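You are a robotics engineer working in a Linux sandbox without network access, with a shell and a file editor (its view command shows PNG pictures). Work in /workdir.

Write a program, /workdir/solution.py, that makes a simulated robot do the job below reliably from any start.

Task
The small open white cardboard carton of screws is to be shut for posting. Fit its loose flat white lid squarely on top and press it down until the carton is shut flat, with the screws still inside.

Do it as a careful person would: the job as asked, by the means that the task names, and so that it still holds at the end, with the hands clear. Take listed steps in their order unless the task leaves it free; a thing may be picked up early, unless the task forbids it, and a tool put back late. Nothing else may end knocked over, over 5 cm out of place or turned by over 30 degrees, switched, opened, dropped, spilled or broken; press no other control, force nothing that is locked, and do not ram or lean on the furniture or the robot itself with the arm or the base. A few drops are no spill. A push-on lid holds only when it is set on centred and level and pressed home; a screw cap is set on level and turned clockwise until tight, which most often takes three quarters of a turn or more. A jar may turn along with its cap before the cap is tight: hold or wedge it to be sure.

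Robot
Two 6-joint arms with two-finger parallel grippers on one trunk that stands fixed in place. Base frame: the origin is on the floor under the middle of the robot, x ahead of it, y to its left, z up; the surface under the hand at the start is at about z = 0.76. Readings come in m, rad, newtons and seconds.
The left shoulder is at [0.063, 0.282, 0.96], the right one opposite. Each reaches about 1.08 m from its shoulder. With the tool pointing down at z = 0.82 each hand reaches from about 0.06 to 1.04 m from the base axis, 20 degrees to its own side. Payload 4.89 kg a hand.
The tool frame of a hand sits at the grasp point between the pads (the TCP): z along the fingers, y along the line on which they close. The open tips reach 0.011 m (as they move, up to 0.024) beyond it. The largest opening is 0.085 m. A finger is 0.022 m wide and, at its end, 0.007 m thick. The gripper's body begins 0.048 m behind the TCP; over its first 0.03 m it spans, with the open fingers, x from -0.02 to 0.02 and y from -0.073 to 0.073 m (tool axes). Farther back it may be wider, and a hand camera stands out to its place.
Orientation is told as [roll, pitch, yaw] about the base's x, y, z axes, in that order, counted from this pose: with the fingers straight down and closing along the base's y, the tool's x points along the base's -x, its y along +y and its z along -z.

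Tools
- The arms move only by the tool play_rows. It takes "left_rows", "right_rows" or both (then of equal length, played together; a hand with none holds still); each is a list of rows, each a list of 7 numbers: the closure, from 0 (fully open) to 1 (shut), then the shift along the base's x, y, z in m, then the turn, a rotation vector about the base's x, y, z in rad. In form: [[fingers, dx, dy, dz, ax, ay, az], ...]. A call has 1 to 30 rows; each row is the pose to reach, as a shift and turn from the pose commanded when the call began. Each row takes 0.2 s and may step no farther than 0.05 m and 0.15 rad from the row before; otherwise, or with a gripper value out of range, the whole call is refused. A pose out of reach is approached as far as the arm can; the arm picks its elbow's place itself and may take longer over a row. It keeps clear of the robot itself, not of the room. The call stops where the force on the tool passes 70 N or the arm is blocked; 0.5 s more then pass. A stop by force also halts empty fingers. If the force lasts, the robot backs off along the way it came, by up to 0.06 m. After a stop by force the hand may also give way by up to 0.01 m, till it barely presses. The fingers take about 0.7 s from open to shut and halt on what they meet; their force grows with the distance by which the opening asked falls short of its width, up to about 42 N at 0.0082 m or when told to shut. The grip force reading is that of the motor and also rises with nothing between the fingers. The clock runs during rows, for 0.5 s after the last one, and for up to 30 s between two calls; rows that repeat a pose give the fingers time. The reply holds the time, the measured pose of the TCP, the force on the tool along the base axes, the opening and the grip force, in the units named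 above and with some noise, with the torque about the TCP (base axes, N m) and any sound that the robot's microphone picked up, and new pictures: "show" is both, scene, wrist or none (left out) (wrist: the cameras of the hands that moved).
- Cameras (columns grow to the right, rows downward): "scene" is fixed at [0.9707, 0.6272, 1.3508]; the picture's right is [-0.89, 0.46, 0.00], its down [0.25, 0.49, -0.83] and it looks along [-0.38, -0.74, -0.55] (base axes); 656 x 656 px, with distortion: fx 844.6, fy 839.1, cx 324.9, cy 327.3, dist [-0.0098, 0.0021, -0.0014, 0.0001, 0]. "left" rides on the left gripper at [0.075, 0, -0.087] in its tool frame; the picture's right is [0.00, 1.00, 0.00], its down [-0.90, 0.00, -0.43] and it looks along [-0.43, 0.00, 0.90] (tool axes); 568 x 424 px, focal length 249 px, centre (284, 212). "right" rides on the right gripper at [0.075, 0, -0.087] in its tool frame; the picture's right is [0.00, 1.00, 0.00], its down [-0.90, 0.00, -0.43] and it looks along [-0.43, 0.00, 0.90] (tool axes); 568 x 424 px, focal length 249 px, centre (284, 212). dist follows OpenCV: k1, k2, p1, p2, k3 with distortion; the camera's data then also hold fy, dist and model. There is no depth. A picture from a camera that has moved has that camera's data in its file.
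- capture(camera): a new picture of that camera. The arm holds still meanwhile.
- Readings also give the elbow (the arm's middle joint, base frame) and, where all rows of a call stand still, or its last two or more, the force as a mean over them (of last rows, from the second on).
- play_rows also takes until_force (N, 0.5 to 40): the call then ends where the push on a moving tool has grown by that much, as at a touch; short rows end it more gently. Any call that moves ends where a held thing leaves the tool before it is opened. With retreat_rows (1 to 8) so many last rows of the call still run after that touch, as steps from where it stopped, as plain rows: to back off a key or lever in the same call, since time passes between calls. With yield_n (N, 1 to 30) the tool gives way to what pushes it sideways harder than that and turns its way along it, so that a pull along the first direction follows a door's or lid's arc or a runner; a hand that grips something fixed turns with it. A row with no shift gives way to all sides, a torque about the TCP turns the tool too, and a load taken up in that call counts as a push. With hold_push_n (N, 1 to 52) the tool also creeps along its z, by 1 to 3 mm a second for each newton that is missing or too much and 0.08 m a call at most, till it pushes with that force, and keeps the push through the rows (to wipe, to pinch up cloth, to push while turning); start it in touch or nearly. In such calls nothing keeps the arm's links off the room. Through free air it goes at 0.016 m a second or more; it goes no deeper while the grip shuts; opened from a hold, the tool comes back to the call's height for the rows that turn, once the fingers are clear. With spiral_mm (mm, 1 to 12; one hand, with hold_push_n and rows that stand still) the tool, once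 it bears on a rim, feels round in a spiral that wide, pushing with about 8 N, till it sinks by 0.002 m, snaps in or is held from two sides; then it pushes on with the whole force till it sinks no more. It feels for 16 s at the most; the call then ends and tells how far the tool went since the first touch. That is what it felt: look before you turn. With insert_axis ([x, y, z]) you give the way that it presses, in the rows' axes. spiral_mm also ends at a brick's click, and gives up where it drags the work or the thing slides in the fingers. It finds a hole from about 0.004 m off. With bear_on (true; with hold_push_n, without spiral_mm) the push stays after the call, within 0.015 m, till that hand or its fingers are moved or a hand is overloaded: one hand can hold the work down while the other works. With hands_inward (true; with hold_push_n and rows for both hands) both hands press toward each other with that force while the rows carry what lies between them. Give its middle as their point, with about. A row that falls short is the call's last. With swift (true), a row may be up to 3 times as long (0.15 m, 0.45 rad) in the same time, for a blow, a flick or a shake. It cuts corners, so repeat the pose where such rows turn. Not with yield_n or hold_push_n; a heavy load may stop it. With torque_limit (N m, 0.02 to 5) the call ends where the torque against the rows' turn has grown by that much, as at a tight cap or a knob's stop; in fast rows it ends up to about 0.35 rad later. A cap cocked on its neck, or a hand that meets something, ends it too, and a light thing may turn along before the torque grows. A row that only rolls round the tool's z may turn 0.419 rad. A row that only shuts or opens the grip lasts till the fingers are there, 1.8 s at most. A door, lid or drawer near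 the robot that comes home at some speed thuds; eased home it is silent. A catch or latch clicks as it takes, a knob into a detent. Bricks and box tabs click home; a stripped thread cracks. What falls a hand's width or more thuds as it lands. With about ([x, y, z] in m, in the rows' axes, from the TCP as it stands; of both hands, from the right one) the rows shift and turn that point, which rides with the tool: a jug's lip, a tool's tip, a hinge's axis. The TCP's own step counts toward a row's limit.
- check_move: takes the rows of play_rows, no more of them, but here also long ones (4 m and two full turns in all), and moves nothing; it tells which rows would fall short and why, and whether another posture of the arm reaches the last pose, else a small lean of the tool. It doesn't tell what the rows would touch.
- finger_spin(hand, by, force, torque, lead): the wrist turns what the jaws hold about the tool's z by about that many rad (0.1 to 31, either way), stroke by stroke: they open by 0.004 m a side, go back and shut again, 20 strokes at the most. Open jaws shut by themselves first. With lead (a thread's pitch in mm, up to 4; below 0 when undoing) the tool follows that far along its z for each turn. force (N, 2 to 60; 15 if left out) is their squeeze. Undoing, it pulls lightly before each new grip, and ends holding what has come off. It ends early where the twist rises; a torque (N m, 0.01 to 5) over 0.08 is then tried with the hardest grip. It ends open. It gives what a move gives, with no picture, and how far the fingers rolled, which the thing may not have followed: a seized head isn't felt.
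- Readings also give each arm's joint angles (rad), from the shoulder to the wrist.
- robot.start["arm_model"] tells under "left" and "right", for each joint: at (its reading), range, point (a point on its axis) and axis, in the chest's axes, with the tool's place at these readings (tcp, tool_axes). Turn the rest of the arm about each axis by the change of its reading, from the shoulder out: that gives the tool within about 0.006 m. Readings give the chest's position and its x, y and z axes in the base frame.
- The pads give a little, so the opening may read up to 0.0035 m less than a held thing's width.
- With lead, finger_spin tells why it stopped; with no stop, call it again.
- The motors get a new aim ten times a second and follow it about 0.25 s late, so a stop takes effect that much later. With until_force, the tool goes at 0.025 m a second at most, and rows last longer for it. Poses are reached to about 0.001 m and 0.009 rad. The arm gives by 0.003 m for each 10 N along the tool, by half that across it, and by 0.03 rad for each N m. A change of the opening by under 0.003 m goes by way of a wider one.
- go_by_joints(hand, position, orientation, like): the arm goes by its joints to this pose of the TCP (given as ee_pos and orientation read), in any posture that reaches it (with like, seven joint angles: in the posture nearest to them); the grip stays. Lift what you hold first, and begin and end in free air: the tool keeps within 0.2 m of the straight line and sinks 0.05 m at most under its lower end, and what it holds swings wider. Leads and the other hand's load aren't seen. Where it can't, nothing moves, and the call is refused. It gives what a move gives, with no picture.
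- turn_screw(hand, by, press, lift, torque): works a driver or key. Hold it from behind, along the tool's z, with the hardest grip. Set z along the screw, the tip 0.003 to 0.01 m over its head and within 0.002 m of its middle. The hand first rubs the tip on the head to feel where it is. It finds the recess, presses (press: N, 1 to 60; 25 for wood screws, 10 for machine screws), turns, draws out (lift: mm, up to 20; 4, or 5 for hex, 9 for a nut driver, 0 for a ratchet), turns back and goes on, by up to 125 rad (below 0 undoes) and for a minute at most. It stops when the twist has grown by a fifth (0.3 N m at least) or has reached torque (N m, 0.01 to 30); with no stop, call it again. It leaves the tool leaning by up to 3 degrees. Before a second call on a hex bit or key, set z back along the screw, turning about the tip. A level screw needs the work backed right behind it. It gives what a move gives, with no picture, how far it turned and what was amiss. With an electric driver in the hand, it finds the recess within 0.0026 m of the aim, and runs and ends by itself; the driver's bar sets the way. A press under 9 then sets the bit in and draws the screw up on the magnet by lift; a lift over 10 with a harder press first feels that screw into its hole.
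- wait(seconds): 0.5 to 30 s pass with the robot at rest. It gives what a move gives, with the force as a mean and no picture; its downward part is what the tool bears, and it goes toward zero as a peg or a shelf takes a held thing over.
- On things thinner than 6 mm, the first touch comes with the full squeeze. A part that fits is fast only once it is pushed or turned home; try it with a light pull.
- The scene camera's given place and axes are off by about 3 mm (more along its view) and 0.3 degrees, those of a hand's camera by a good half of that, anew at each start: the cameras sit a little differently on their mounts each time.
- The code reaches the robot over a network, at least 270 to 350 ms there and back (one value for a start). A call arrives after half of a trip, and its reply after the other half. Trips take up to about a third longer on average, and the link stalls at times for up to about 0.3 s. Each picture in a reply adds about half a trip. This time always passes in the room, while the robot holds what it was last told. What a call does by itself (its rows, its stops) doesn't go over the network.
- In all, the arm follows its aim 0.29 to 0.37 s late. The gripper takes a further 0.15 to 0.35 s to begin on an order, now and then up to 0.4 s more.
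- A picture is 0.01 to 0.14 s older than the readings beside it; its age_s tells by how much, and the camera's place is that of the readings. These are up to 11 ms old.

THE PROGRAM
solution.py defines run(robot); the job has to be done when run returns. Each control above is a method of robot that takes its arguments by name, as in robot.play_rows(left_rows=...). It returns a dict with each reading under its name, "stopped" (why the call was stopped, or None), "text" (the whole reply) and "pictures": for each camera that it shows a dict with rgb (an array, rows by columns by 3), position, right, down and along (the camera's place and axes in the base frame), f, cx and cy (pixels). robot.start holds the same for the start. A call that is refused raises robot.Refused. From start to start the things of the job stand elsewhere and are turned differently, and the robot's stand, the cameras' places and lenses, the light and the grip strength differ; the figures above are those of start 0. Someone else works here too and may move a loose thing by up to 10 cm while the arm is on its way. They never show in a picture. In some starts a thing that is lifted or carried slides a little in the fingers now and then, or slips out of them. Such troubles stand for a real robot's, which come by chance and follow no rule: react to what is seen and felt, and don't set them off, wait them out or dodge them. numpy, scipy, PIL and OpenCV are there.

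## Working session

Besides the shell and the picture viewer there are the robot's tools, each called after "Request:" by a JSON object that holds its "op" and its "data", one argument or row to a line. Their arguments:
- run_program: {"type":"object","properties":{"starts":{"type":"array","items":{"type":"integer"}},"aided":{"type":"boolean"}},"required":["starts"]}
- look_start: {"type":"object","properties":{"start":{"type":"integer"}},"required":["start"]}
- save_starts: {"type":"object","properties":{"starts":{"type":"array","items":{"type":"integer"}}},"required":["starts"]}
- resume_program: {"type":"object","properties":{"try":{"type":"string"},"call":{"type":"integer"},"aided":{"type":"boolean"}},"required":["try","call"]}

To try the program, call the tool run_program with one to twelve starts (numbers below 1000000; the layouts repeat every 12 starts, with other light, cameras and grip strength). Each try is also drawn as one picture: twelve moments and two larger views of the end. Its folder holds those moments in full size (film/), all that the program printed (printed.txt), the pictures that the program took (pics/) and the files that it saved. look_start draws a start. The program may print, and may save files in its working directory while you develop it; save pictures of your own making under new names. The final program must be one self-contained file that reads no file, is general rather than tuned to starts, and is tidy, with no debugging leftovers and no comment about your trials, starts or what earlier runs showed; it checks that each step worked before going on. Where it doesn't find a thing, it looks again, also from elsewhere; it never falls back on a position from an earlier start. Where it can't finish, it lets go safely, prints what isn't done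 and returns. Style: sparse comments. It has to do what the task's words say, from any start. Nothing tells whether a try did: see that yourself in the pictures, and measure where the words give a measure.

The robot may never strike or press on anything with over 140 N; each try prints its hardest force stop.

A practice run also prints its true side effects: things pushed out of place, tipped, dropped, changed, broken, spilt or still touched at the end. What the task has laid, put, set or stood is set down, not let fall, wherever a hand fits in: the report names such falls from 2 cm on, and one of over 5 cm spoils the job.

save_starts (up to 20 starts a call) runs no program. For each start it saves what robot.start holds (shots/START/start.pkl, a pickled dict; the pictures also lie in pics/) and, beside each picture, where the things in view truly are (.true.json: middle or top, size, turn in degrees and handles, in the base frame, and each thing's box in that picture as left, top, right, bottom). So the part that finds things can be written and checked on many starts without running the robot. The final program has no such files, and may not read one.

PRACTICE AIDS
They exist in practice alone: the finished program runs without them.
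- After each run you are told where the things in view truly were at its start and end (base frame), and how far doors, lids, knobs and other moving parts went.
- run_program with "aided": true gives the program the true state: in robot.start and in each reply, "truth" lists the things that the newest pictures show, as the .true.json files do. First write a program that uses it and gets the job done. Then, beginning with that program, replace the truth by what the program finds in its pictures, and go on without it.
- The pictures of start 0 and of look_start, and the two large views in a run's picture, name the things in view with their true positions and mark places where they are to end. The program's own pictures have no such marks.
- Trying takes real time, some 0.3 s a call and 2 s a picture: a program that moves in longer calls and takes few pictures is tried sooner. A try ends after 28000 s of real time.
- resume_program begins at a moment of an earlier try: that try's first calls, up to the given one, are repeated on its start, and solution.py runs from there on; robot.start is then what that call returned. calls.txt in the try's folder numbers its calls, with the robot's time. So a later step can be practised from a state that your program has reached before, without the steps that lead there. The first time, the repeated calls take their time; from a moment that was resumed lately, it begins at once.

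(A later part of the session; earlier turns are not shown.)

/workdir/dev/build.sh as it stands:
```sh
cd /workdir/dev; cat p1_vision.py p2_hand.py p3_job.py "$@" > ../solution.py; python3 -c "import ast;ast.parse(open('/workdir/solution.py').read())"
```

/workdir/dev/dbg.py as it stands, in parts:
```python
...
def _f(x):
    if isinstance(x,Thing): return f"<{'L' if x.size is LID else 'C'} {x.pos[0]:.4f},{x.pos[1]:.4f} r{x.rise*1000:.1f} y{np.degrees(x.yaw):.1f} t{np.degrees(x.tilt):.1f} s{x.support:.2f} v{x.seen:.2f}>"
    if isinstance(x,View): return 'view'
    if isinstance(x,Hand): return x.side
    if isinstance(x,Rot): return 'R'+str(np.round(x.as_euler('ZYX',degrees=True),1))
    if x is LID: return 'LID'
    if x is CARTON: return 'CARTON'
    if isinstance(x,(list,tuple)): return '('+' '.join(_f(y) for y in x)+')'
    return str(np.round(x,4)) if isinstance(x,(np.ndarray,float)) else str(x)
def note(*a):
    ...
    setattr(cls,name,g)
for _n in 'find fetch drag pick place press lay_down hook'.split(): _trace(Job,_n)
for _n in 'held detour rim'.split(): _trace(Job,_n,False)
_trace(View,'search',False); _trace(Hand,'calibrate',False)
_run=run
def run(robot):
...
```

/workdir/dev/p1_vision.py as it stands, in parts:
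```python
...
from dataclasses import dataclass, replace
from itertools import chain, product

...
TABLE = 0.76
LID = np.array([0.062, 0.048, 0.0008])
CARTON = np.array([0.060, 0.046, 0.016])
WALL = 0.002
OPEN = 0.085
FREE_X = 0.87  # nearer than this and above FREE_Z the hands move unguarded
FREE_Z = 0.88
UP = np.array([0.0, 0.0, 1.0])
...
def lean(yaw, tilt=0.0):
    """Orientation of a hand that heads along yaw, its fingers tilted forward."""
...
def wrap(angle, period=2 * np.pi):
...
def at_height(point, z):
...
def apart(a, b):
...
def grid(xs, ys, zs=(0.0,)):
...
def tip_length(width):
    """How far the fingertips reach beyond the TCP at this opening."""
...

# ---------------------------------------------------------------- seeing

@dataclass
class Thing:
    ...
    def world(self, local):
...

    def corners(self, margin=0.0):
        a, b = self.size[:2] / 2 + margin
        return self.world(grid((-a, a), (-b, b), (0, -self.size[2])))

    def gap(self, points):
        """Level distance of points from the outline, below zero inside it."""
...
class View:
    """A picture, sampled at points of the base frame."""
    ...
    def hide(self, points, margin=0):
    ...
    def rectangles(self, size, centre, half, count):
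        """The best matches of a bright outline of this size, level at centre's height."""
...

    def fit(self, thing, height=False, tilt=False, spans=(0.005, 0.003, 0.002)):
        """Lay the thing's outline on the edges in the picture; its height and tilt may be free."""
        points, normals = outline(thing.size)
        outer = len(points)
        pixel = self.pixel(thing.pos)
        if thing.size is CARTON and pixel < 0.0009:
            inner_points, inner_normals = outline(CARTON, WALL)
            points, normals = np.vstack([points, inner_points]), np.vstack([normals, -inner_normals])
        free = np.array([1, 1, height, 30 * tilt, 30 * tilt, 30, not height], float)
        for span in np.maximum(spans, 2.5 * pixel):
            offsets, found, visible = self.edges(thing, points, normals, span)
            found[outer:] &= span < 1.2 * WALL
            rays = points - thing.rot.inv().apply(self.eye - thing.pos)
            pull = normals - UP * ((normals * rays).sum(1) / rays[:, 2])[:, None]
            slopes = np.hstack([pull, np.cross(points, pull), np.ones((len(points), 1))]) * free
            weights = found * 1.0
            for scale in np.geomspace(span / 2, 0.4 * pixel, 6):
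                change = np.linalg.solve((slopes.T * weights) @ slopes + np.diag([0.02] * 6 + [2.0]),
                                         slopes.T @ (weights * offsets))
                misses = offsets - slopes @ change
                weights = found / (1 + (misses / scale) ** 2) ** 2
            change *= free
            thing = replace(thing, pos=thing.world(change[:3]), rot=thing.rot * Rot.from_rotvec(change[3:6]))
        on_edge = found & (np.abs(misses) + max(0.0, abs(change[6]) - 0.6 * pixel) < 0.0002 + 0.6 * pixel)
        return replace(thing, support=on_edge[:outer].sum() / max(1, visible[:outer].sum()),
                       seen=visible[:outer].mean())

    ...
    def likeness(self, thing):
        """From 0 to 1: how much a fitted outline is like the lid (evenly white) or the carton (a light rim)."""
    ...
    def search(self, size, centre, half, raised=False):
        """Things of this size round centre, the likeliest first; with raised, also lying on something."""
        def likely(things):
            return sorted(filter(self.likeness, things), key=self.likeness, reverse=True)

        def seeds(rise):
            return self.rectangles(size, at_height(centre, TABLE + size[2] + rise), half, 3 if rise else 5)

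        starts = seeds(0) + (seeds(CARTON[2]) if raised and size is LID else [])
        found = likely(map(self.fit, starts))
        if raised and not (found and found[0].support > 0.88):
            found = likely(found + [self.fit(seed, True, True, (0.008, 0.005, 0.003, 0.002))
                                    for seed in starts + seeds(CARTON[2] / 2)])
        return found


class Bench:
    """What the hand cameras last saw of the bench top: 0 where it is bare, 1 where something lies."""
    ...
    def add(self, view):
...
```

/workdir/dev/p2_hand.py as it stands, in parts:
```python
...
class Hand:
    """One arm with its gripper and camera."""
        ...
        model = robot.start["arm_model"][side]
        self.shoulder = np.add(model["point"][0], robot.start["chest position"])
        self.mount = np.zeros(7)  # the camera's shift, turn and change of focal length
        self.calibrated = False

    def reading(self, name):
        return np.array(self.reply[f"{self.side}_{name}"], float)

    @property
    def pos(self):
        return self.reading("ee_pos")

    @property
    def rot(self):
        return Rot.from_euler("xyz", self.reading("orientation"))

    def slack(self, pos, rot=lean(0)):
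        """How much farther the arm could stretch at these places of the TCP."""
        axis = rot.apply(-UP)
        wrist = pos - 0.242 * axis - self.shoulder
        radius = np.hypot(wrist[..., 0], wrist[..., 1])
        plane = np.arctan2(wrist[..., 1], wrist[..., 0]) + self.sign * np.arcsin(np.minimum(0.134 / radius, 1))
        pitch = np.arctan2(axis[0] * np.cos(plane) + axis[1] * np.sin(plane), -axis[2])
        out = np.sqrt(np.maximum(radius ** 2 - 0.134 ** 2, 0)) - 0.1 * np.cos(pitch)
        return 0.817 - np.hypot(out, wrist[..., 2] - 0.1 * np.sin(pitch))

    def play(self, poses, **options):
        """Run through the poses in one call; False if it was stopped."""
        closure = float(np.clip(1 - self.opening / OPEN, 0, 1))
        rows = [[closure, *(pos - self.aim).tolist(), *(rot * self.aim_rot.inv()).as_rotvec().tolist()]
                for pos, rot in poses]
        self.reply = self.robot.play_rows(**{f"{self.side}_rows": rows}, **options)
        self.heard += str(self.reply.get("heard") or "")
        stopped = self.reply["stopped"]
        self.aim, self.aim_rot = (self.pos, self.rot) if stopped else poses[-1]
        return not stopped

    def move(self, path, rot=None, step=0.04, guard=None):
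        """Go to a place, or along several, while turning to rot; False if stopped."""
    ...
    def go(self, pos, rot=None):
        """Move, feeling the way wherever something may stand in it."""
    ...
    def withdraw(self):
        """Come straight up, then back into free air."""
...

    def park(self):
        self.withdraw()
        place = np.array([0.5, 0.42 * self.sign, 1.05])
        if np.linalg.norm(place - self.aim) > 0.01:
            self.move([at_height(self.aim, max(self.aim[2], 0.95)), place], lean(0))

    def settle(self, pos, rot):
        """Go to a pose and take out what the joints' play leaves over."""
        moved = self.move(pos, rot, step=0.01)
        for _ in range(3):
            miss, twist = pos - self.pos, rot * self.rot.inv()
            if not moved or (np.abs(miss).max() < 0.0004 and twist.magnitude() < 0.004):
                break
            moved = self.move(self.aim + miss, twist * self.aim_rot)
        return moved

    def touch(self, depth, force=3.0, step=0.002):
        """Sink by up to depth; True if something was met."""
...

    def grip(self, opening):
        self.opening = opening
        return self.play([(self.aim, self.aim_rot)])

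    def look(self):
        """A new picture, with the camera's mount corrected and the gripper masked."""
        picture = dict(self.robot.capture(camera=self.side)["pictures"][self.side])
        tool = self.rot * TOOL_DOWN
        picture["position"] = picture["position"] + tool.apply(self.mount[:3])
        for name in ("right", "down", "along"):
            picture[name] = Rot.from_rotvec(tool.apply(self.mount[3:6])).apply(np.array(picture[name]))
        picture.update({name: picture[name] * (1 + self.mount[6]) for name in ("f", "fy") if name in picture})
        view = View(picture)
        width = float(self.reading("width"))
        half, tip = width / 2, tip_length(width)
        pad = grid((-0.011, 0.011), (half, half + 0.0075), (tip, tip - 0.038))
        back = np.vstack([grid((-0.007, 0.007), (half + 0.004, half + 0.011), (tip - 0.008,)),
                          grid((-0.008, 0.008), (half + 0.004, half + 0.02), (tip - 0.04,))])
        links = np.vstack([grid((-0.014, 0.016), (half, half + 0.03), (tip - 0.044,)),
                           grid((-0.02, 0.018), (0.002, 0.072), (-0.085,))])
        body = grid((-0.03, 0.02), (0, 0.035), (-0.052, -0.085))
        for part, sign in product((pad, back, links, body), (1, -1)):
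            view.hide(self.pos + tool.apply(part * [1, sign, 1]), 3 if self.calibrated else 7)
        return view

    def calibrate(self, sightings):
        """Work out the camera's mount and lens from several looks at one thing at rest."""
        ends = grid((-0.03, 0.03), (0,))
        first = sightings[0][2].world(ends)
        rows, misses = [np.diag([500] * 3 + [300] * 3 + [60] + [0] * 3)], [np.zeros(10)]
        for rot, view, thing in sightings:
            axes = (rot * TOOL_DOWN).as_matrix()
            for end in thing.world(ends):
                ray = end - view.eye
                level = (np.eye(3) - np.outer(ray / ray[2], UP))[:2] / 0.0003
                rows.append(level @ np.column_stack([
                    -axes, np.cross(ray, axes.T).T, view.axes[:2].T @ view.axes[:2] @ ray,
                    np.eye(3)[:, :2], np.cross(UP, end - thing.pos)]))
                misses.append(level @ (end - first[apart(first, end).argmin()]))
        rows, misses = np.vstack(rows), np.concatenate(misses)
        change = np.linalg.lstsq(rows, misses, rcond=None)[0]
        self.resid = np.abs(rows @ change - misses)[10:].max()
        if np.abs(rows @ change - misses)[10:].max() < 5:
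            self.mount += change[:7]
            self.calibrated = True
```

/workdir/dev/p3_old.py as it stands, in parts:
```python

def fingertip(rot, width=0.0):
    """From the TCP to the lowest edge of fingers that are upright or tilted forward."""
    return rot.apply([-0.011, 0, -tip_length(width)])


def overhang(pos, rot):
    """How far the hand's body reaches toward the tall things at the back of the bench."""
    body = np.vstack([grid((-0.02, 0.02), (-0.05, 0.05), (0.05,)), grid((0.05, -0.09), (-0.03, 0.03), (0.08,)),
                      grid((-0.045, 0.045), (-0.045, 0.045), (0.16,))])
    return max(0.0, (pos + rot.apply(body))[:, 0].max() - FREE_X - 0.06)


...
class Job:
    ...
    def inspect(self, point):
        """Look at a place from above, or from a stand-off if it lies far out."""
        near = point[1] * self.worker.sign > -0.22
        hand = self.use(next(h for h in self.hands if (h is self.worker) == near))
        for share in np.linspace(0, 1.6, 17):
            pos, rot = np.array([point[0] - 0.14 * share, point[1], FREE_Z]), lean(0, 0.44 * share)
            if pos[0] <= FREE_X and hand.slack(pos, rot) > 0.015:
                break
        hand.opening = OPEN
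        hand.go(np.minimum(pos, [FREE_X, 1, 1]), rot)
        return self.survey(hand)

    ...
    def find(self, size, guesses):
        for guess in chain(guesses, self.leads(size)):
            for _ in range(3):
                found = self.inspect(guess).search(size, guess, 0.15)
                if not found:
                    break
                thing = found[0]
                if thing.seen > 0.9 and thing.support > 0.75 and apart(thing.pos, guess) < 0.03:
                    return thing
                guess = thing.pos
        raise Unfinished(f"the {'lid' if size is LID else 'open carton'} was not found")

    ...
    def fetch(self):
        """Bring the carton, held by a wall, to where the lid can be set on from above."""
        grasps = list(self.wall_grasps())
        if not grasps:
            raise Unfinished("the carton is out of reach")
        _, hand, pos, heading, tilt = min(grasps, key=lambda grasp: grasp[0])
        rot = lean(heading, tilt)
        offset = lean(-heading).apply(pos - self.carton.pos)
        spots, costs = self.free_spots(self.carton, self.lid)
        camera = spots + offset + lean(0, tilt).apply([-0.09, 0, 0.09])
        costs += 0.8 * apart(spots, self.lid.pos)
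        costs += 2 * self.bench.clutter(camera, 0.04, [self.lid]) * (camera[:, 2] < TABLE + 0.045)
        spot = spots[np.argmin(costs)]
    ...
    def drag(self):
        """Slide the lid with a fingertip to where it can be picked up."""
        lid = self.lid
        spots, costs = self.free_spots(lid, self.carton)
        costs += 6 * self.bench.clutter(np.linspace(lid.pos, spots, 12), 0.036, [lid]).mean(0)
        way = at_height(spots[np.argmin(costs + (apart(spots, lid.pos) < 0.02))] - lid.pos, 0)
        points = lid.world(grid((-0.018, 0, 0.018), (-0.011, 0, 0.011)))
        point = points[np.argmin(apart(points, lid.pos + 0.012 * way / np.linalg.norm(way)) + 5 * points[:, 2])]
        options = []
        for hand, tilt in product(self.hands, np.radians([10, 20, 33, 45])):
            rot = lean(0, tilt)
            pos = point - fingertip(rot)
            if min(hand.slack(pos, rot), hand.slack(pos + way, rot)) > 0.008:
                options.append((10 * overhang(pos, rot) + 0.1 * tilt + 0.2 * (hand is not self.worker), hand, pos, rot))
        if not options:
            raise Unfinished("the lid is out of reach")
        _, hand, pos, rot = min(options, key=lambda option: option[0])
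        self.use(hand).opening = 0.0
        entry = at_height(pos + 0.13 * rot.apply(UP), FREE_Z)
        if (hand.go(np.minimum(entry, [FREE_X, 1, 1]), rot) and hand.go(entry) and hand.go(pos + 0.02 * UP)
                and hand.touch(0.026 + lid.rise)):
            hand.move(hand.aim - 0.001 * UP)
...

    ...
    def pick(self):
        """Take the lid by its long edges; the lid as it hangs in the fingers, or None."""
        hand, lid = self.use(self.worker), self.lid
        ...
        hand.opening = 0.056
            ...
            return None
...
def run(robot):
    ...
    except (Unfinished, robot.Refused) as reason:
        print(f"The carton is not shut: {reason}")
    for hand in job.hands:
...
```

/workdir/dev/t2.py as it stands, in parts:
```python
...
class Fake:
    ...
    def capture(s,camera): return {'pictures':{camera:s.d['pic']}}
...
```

```bash
cd /workdir/dev; python3 - <<'E'
s=open('p1_vision.py').read()
s=s.replace("""    def corners(self, margin=0.0):
        a, b = self.size[:2] / 2 + margin
        return self.world(grid((-a, a), (-b, b), (0, -self.size[2])))
""","""    def corners(self, depth):
        a, b = self.size[:2] / 2
        return self.world(grid((-a, a), (-b, b), (0, -depth)))

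    def matches(self, other, distance, angle):
        return apart(self.pos, other.pos) < distance and abs(wrap(self.yaw - other.yaw, np.pi)) < angle
""")
s=s.replace("""# ---------------------------------------------------------------- seeing
""",'''def fingertip(rot, width=0.0):
    """From the TCP to the lowest edge of fingers that are upright or tilted forward."""
    return rot.apply([-0.011, 0, -tip_length(width)])


# ---------------------------------------------------------------- seeing
''')
open('p1_vision.py','w').write(s)

s=open('p2_hand.py').read()
s=s.replace("""    def slack(self, pos""","""    @property
    def heading(self):
        return self.rot.as_euler("ZYX")[0]

    @property
    def laden(self):
        return self.reading("width") - self.opening > 0.0007

    def slack(self, pos""")
s=s.replace('''    def play(self, poses, **options):
        """Run through the poses in one call; False if it was stopped."""
        closure = float(np.clip(1 - self.opening / OPEN, 0, 1))
        rows = [[closure, *(pos - self.aim).tolist(), *(rot * self.aim_rot.inv()).as_rotvec().tolist()]
                for pos, rot in poses]
''','''    def play(self, poses, openings=(), **options):
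        """Run through the poses in one call; False if it was stopped."""
        rows = [np.r_[np.clip(1 - opening / OPEN, 0, 1), pos - self.aim,
                      (rot * self.aim_rot.inv()).as_rotvec()].tolist()
                for (pos, rot), opening in zip_longest(poses, openings, fillvalue=self.opening)]
''')
s=s.replace('''    def park(self):
''','''    def approach(self, pos, rot):
        """Come in from free air along the fingers."""
        entry = at_height(pos + 0.13 * rot.apply(UP), FREE_Z)
        return (self.go(np.minimum(entry, [FREE_X, 1, 1]), rot)
                and (entry[0] <= FREE_X or self.go(entry)) and self.go(pos))

    def park(self):
''')
s=s.replace("""< 0.0004 and twist.magnitude() < 0.004):
                break
            moved = self.move(self.aim + miss, twist * self.aim_rot)""","""< 0.0006 and twist.magnitude() < 0.009):
                break
            moved = self.move(self.aim + 0.7 * miss, Rot.from_rotvec(0.7 * twist.as_rotvec()) * self.aim_rot)""")
s=s.replace('''    def grip(self, opening):
        self.opening = opening
        return self.play([(self.aim, self.aim_rot)])
''','''    def grip(self, opening, slowly=False):
        openings = np.interp(np.arange(1, 10), [0, 6], [self.opening, opening]) if slowly else [opening]
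        self.opening = opening
        return self.play([(self.aim, self.aim_rot)] * len(openings), openings)

    def set_down(self):
        """Lower what the fingers hold until it rests on something, and let go."""
        if self.laden:
            self.touch((self.aim + fingertip(self.aim_rot, self.opening))[2] - TABLE + 0.002)
        self.grip(min(OPEN, self.opening + 0.014))
''')
s=s.replace("        self.resid = np.abs(rows @ change - misses)[10:].max()\n","")
open('p2_hand.py','w').write(s)
s=open('p1_vision.py').read().replace("import chain, product","import chain, product, zip_longest"); open('p1_vision.py','w').write(s)
E
cat > p3_job.py <<'E'


@dataclass
class Grasp:
    """A hold on the carton; offset leads from its middle to the TCP, in the axes of the heading."""
    hand: Hand
    heading: float
    tilt: float
    offset: np.ndarray
    width: float

    def pose(self, middle, turn=0.0):
        return middle + lean(self.heading + turn).apply(self.offset), lean(self.heading + turn, self.tilt)


def overhang(pos, rot):
    """How far the hand's body reaches toward the tall things at the back of the bench."""
    body = np.vstack([grid((-0.02, 0.02), (-0.05, 0.05), (0.05,)), grid((0.05, -0.09), (-0.03, 0.03), (0.08,)),
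                      grid((-0.045, 0.045), (-0.045, 0.045), (0.16,))])
    return np.maximum(0.0, pos[..., 0] + rot.apply(body)[:, 0].max() - FREE_X - 0.06)


# ---------------------------------------------------------------- the job

class Unfinished(Exception):
    pass


class Job:
    def __init__(self, robot):
        self.robot = robot
        self.hands = [Hand(robot, "right"), Hand(robot, "left")]
        self.worker = self.hands[0]
        self.bench = Bench()
        self.lid = self.carton = self.home = None
        self.lid_misses = self.carton_misses = 0
        self.dice = np.random.default_rng(0)

    def use(self, hand):
        for other in self.hands:
            if other is not hand:
                other.park()
        hand.withdraw()
        return hand

    def survey(self, hand):
        view = hand.look()
        self.bench.add(view)
        return view

    def inspect(self, point):
        """Look at a place from above, or from a stand-off if it lies far out."""
        near = point[1] * self.worker.sign > -0.22
        hand = self.use(next(h for h in self.hands if (h is self.worker) == near))
        for share in np.linspace(0, 1.6, 17):
            pos, rot = np.array([point[0] - 0.14 * share, point[1], FREE_Z]), lean(0, 0.44 * share)
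            if pos[0] <= FREE_X and hand.slack(pos, rot) > 0.015:
                break
        hand.opening = OPEN
        hand.go(np.minimum(pos, [FREE_X, 1, 1]), rot)
        return self.survey(hand)

    def leads(self, size, last):
        """Places to look at: where the thing last was, what the scene camera suggests, the whole bench."""
        def hints(reply):
            return [t.pos for t in View(reply["pictures"]["scene"]).search(size, Bench.CENTRE, 0.38)[:3]]

        yield from [last.pos] if last else hints(self.robot.start)
        for hand in self.hands:
            hand.park()
        yield from hints(self.robot.capture(camera="scene"))
        yield from grid((0.98, 0.8, 0.62), (0.0, -0.12, 0.12, -0.26, 0.26))

    def confirm(self, thing):
        """A look from aside tells the real thing from a look-alike at another height."""
        view = self.inspect(thing.pos + [0, 0.05 * self.worker.sign, 0])
        again = view.fit(thing)
        return view.likeness(again) > 0 and again.matches(thing, 0.0025, 0.06)

    def find(self, size, last):
        doubted = []
        for guess in self.leads(size, last):
            for _ in range(3):
                view = self.inspect(guess)
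                thing = next((t for t in view.search(size, guess, 0.15, raised=True)
                              if sum(apart(t.pos, pos) < 0.03 for pos in doubted) < 2), None)
                if not thing:
                    break
                if apart(thing.pos, guess) < 0.03:
                    plain = view.likeness(thing) > 0.9 and thing.tilt < 0.01 and self.within_reach(thing)
                    if plain or (thing.seen > 0.9 and thing.support > 0.8 and self.confirm(thing)):
                        return thing
                    doubted.append(thing.pos)
                guess = thing.pos
        raise Unfinished(f"the {'lid' if size is LID else 'open carton'} was not found")

    def calibrate(self):
        hand, sightings = self.use(self.worker), []
        base = np.array([min(self.lid.pos[0], FREE_X - 0.02), self.lid.pos[1], FREE_Z])
        for x, y, z, yaw in ((0, 0.15, 0, 0), (-0.06, 0.02, 0, 1.5), (0, 0, 0.09, 0), (-0.03, -0.07, 0, -0.9)):
            hand.go(base + [x, y * hand.sign, z], lean(yaw * hand.sign))
            view = self.survey(hand)
            lid = view.fit(self.lid, spans=(0.009, 0.004, 0.002))
            if view.likeness(lid) > 0.6:
                sightings.append((hand.rot, view, lid))
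        if len(sightings) > 2:
            hand.calibrate(sightings)

    def within_reach(self, thing):
        """Whether the worker can get over the thing with its fingers straight down."""
        return thing.pos[0] < FREE_X + 0.02 and self.worker.slack(at_height(thing.pos, TABLE + 0.05)) > 0.022

    def free_spots(self, thing, other):
        """Places where the worker can handle a thing, and what each costs."""
        spots = grid(np.arange(0.55, FREE_X - 0.015, 0.01), np.arange(-0.35, 0.35, 0.01), (TABLE,))
        spots = spots[(self.worker.slack(spots + 0.05 * UP) > 0.028) & (other.gap(spots) > 0.06)]
        own = [thing] if thing.tilt < 0.05 and thing.rise < 0.004 else []
        costs = 30 * self.bench.clutter(spots, 0.04, own) + 6 * self.bench.clutter(spots, 0.055, own)
        return spots + thing.size[2] * UP, costs + apart(spots, thing.pos)

    def convey(self, hand, goal, rot):
        """Take a low load to the goal, round what lies on the bench; False if stopped."""
        middle = (hand.aim + goal) / 2
        vias = middle + grid(*[np.arange(-5, 6) * 0.02] * 2)
        slack = min(0.02, hand.slack(middle, hand.aim_rot)) - 1e-6
        vias = vias[(vias[:, 0] <= max(FREE_X, middle[0])) & (hand.slack(vias, hand.aim_rot) > slack)]
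        cost = 0.05 * apart(vias, middle)
        for end in (hand.aim, goal):
            clutter = self.bench.clutter(np.linspace(end, vias, 15), 0.042, [self.lid, self.carton])
            cost += apart(vias, end) * (1 + 25 * clutter.mean(0))
        return hand.move([vias[np.argmin(cost)], goal], rot, step=0.012, guard=8.0)

    def grasps(self, top):
        """Ways to take the carton at its near end: by a wall while it is open, else across the lid."""
        depth, sides = 0.0095, (1, -1) if top.size is CARTON else (0,)
        for hand, quarter, side, tilt in product(self.hands, range(4), sides, np.radians([0, 20, 33, 45, 48])):
            length, across = top.size[quarter % 2], top.size[1 - quarter % 2]
            width = WALL if side else across
            edge = [0.007 + depth * np.tan(tilt) - length / 2, side * (across - WALL) / 2, -depth]
            yield Grasp(hand, wrap(top.yaw + quarter * np.pi / 2), tilt, edge - fingertip(lean(0, tilt), width), width)

    def strain(self, grasp, middles, turn=0.0):
        """What it costs to hold the carton so at these places; infinite out of reach."""
        pos, rot = grasp.pose(middles, turn)
        heading = abs(grasp.heading + turn)
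        slack = np.minimum(grasp.hand.slack(pos, rot), grasp.hand.slack(pos + 0.02 * UP, rot))
        possible = (slack > 0.002) & (heading < (1.0 if grasp.tilt > 0.5 else 1.7))
        cost = 10 * overhang(pos, rot) + 5 * np.maximum(0.0, 0.03 - slack) + 0.1 * (grasp.tilt + heading)
        if grasp.tilt > 0.5 and possible.any():
            cost += self.bench.clutter(pos + rot.apply([-0.09, 0, 0.09]), 0.038, [self.lid])  # the low camera
        return np.where(possible, cost + 0.1 * self.carton_misses * self.dice.random(), np.inf)

    def shift(self, top, grasp, goal, turn):
        """Carry the carton to the goal and set it down; its top where it should then be."""
        hand, lift = self.use(grasp.hand), 0.018 * UP
        pos, rot = grasp.pose(top.pos)
        hand.opening = grasp.width + 0.016
        if not hand.approach(pos + lift, rot) or hand.touch(lift[2]):
            self.carton_misses += 1
            return top
        hand.grip(max(0.0, grasp.width - 0.004))
        end, end_rot = grasp.pose(goal, turn)
        if not (hand.laden and hand.move(pos + lift, step=0.005) and self.convey(hand, end + lift, end_rot)):
            self.carton_misses += 1
        hand.set_down()
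        return replace(top, pos=at_height(hand.pos - lean(hand.heading).apply(grasp.offset), goal[2]))

    def fetch(self):
        """Bring the open carton to where the lid can be set on from above."""
        carton = self.carton
        cost, grasp = min(((self.strain(g, carton.pos) + 0.05 * (g.hand is not self.worker), g)
                           for g in self.grasps(carton)), key=lambda option: option[0])
        if np.isinf(cost):
            raise Unfinished("the carton is out of reach")
        turn = -grasp.heading if grasp.tilt > 0.5 else 0.0
        spots, costs = self.free_spots(carton, self.lid)
        costs += 2 * self.strain(grasp, spots, turn) + 0.5 * apart(spots, self.lid.pos)
        self.carton = self.shift(carton, grasp, spots[np.argmin(costs)], turn)
        if not self.home and apart(self.carton.pos, carton.pos) > 0.005:
            self.home = carton

    def put_back(self):
        """Return the shut carton to where it was fetched from."""
        for tries_left in range(5, -1, -1):
            lid, home = self.lid, self.home
            if not home or lid.matches(home, 0.035, 0.3):
                return
            turn = wrap(home.yaw - lid.yaw, np.pi)
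            spots = home.pos + grid(*[np.arange(-5, 6) * 0.004] * 2, (LID[2],))
            options = [(self.strain(g, lid.pos) + self.strain(g, spots, turn) + 25 * apart(spots, home.pos), g)
                       for g in self.grasps(lid)]
            costs, grasp = min(options, key=lambda option: option[0].min())
            if np.isinf(costs.min()) or not tries_left:
                raise Unfinished("it could not be carried there")
            self.lid = self.find(LID, self.shift(lid, grasp, spots[np.argmin(costs)], turn))

    def drag(self):
        """Slide the lid with a fingertip to where it can be picked up."""
        lid, self.lid_misses = self.lid, 0
        spots, costs = self.free_spots(lid, self.carton)
        costs += 20 * self.bench.clutter(np.linspace(lid.pos, spots, 12), 0.036, [lid]).mean(0)
        way = at_height(spots[np.argmin(costs + (apart(spots, lid.pos) < 0.02))] - lid.pos, 0)
        points = lid.world(grid((-0.018, 0, 0.018), (-0.011, 0, 0.011)))
        point = points[np.argmin(apart(points, lid.pos + 0.012 * way / np.linalg.norm(way)) + 5 * points[:, 2])]
        options = []
        for hand, tilt in product(self.hands, np.radians([10, 20, 33, 42])):
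            rot = lean(0, tilt)
            pos = point - fingertip(rot)
            if min(hand.slack(pos, rot), hand.slack(pos + way, rot)) > 0.008:
                cost = 10 * overhang(pos, rot) + 0.1 * tilt + 0.2 * (hand is not self.worker)
                options.append((cost, hand, pos, rot))
        if not options:
            raise Unfinished("the lid is out of reach")
        _, hand, pos, rot = min(options, key=lambda option: option[0])
        self.use(hand).opening = 0.0
        if hand.approach(pos + 0.02 * UP, rot) and hand.touch(0.026 + lid.rise):
            hand.move(hand.aim - 0.0015 * UP)
            hand.move(hand.aim + way, step=0.005, guard=15.0)
            self.lid = replace(lid, pos=lid.pos + at_height(hand.pos - pos, 0))

    def held(self, view, expected):
        """The lid in the worker's fingers, or None; its height is known better by feel than by sight."""
        seeds = [expected] + view.rectangles(LID, expected.pos, 0.06, 1)
        lid = max((view.fit(seed, free=True) for seed in seeds), key=lambda thing: thing.support)
        error = lid.pos[2] - expected.pos[2]
        if lid.support < 0.7 or abs(error) > 0.008:
            return None
        ray = lid.pos - view.eye
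        return replace(lid, pos=lid.pos - ray / ray[2] * np.clip(error, -0.002, 0.002))

    def pick(self):
        """Take the lid by its long edges; the lid as it hangs in the fingers, or None."""
        hand, lid = self.use(self.worker), self.lid
        heading = min((h for h in wrap(lid.yaw + np.array([0, np.pi])) if abs(h) < 1.8),
                      key=lambda h: abs(h - wrap(self.carton.yaw, np.pi)))
        hand.opening = LID[1] + 0.008
        tip = tip_length(hand.opening)
        if not hand.approach(lid.pos + (tip + 0.02) * UP, lean(heading)):
            self.lid_misses += 3
            return None
        lid = hand.look().fit(lid)
        if lid.support < 0.7:
            return None
        hand.settle(at_height(lid.pos, lid.pos[2] + tip + 0.02), lean(heading + wrap(lid.yaw - heading, np.pi)))
        if hand.touch(0.0215 if lid.rise > 0.011 else 0.027 + lid.rise):
            if hand.pos[2] - tip > lid.pos[2] + 0.003:
                self.lid_misses += 3
                return None
            hand.move(hand.aim - 0.006 * UP)  # keeps the tips on the bench while they close
        hand.grip(LID[1] - 0.0018, slowly=True)  # a hard squeeze would spring the thin card out
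        start = hand.pos
        hand.move(at_height(hand.aim, start[2] + max(0.009, 0.025 - lid.rise)), step=0.005)
        return self.held(hand.look(), replace(lid, pos=lid.pos + hand.pos - start))

    def hover(self, lid, ahead=0.0):
        """Hold the lid in line over the carton, or somewhat ahead; the lid as then seen, and the picture."""
        hand, carton = self.worker, self.carton
        start, start_rot = hand.pos, hand.rot
        turns = wrap(carton.yaw - lid.yaw, np.pi) + np.array([0, np.pi, -np.pi])
        turn = min(turns[np.abs(hand.heading + turns) < (1.9 if ahead else 2.3)], key=abs)
        rot = lean(hand.heading + turn)
        goal = carton.pos + rot.apply([ahead, 0, 0.01]) - lean(turn).apply(lid.pos - start)
        if not ahead or self.convey(hand, goal, rot):
            hand.settle(goal, rot)
        moved = hand.rot * start_rot.inv()
        view = hand.look()
        return self.held(view, replace(lid, pos=hand.pos + moved.apply(lid.pos - start), rot=moved * lid.rot)), view

    def place(self, lid):
        """Set the held lid on the rim; False if either of them is not where it should be."""
        hand = self.worker
        lid, view = self.hover(lid, ahead=0.016)
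        if not lid:
            return False
        view.hide(lid.corners(0.006), 4)
        rim = view.fit(self.carton, spans=(0.003, 0.002, 0.002))
        if rim.seen < 0.15 or rim.support < 0.6 or not rim.matches(self.carton, 0.004, 0.05):
            return False
        self.carton = rim
        for _ in range(3):
            lid, _ = self.hover(lid)
            if not lid or lid.matches(rim, 0.0012, 0.015):
                break
        if not (lid and lid.matches(rim, 0.0025, 0.04)):
            return False
        hand.move(hand.aim + (rim.pos[2] + 0.002 - lid.pos[2]) * UP, step=0.003)
        hand.grip(LID[1] + 0.008)
        self.lid = lid
        return True

    def lay_aside(self):
        """Set down on a free spot whatever may still be between the worker's fingers."""
        hand = self.worker
        if hand.opening < LID[1]:
            if hand.laden:
                spots, costs = self.free_spots(self.lid, self.carton)
                self.convey(hand, at_height(spots[np.argmin(costs)], hand.aim[2]), hand.aim_rot)
            hand.set_down()
            self.lid = replace(self.lid, pos=at_height(hand.pos, self.lid.pos[2]))

    def press(self):
        """Press the lid home with closed fingers; True if it snapped in and lies flat."""
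        hand = self.use(self.worker)
        hand.opening = 0.0
        flat = at_height(self.lid.pos, self.carton.pos[2] + CARD + tip_length(0))
        if not (hand.approach(flat + 0.008 * UP, lean(0)) and hand.touch(0.013)):
            return False
        for force in (15.0, 30.0):
            hand.touch(0.018, force, step=0.001)
            if "snap" in hand.heard:
                return hand.pos[2] < flat[2] + 0.001
        return False

    def advance(self):
        """Look at how things lie and take the next step; True once the carton is shut."""
        lid = self.lid = self.find(LID, self.lid)
        on_top = abs(lid.rise - CARTON[2]) < 0.005 and lid.tilt < 0.1
        if on_top and apart(lid.pos, self.carton.pos) > 0.04:
            self.carton = replace(self.carton, pos=at_height(lid.pos, self.carton.pos[2]), rot=lid.rot)
        if on_top and lid.matches(self.carton, 0.005, 0.1) and self.within_reach(lid) and self.press():
            return True
        if lid.rise < 0.004 or apart(lid.pos, self.carton.pos) > 0.065:
            carton = self.carton = self.find(CARTON, self.carton)
            if carton.tilt > 0.07 or carton.rise > 0.006 or not self.within_reach(carton):
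                self.fetch()
                return False
        if lid.tilt > 0.17 or self.lid_misses > 3 or not self.within_reach(lid):
            self.drag()
            return False
        held = self.pick()
        self.lid_misses = 0 if held else self.lid_misses + 1
        if not (held and self.place(held)):
            self.lay_aside()
        return False

    def shut(self):
        for _ in range(3):
            self.lid = self.find(LID, self.lid)
            self.worker = max(self.hands, key=lambda hand: hand.slack(self.lid.pos))
            self.calibrate()
            if self.worker.calibrated:
                break
        self.carton = self.find(CARTON, None)
        if not any(self.advance() for _ in range(24)):
            raise Unfinished("the lid could not be set on and pressed home")

    def clear_hands(self):
        for hand in self.hands:
            if hand.laden and hand.aim[2] < FREE_Z - 0.02:
                hand.set_down()
            hand.park()


def run(robot):
    job = Job(robot)
    undone = "The carton is not shut"
    try:
        job.shut()
        undone = "The carton is shut, but not back in its place"
        job.put_back()
    except (Unfinished, robot.Refused) as reason:
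        print(f"{undone}: {reason}")
    job.clear_hands()
E
python3 - <<'E'
s=open('/workdir/dev/p1_vision.py').read()
s=s.replace("WALL = 0.002\n","WALL = 0.002\nCARD = 0.0022  # the lid's thickness to the touch\n")
s=s.replace('def fit(self, thing, height=False, tilt=False, spans=','def fit(self, thing, free=False, spans=')
s=s.replace("""        free = np.array([1, 1, height, 30 * tilt, 30 * tilt, 30, not height], float)
""","""        unknowns = np.array([1, 1, free, 30 * free, 30 * free, 30, not free], float)  # shift, turn, bloom
""")
s=s.replace("np.ones((len(points), 1))]) * free","np.ones((len(points), 1))]) * unknowns").replace("change *= free","change *= unknowns")
s=s.replace("self.fit(seed, True, True, (0.008","self.fit(seed, True, (0.008")
s=s.replace("import chain, product","import product")
open('/workdir/dev/p1_vision.py','w').write(s)
s=open('/workdir/dev/dbg.py').read()
s=s.replace("'find fetch drag pick place press lay_down hook'","'find fetch drag pick place press lay_aside put_back shift confirm'").replace("'held detour rim'","'held convey'")
s=s.replace("    if isinstance(x,View)","    if isinstance(x,Grasp): return f'G({x.hand.side} h{np.degrees(x.heading):.0f} t{np.degrees(x.tilt):.0f} {x.offset.round(3)} w{x.width})'\n    if isinstance(x,View)")
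s=s.replace("_run=run","""_fit=View.fit
def _fit2(self,thing,*a,**k):
    r=_fit(self,thing,*a,**k)
    if k.get('spans') in ((0.003,0.002,0.002),(0.009,0.004,0.002)): note('   = fit',r)
    return r
View.fit=_fit2
_run=run""")
open('/workdir/dev/dbg.py','w').write(s)
E
bash build.sh dbg.py; grep -n "chain" ../solution.py; python3 -m pyflakes ../solution.py 2>&1 | head
```

```text
python3.13: No module named pyflakes
```

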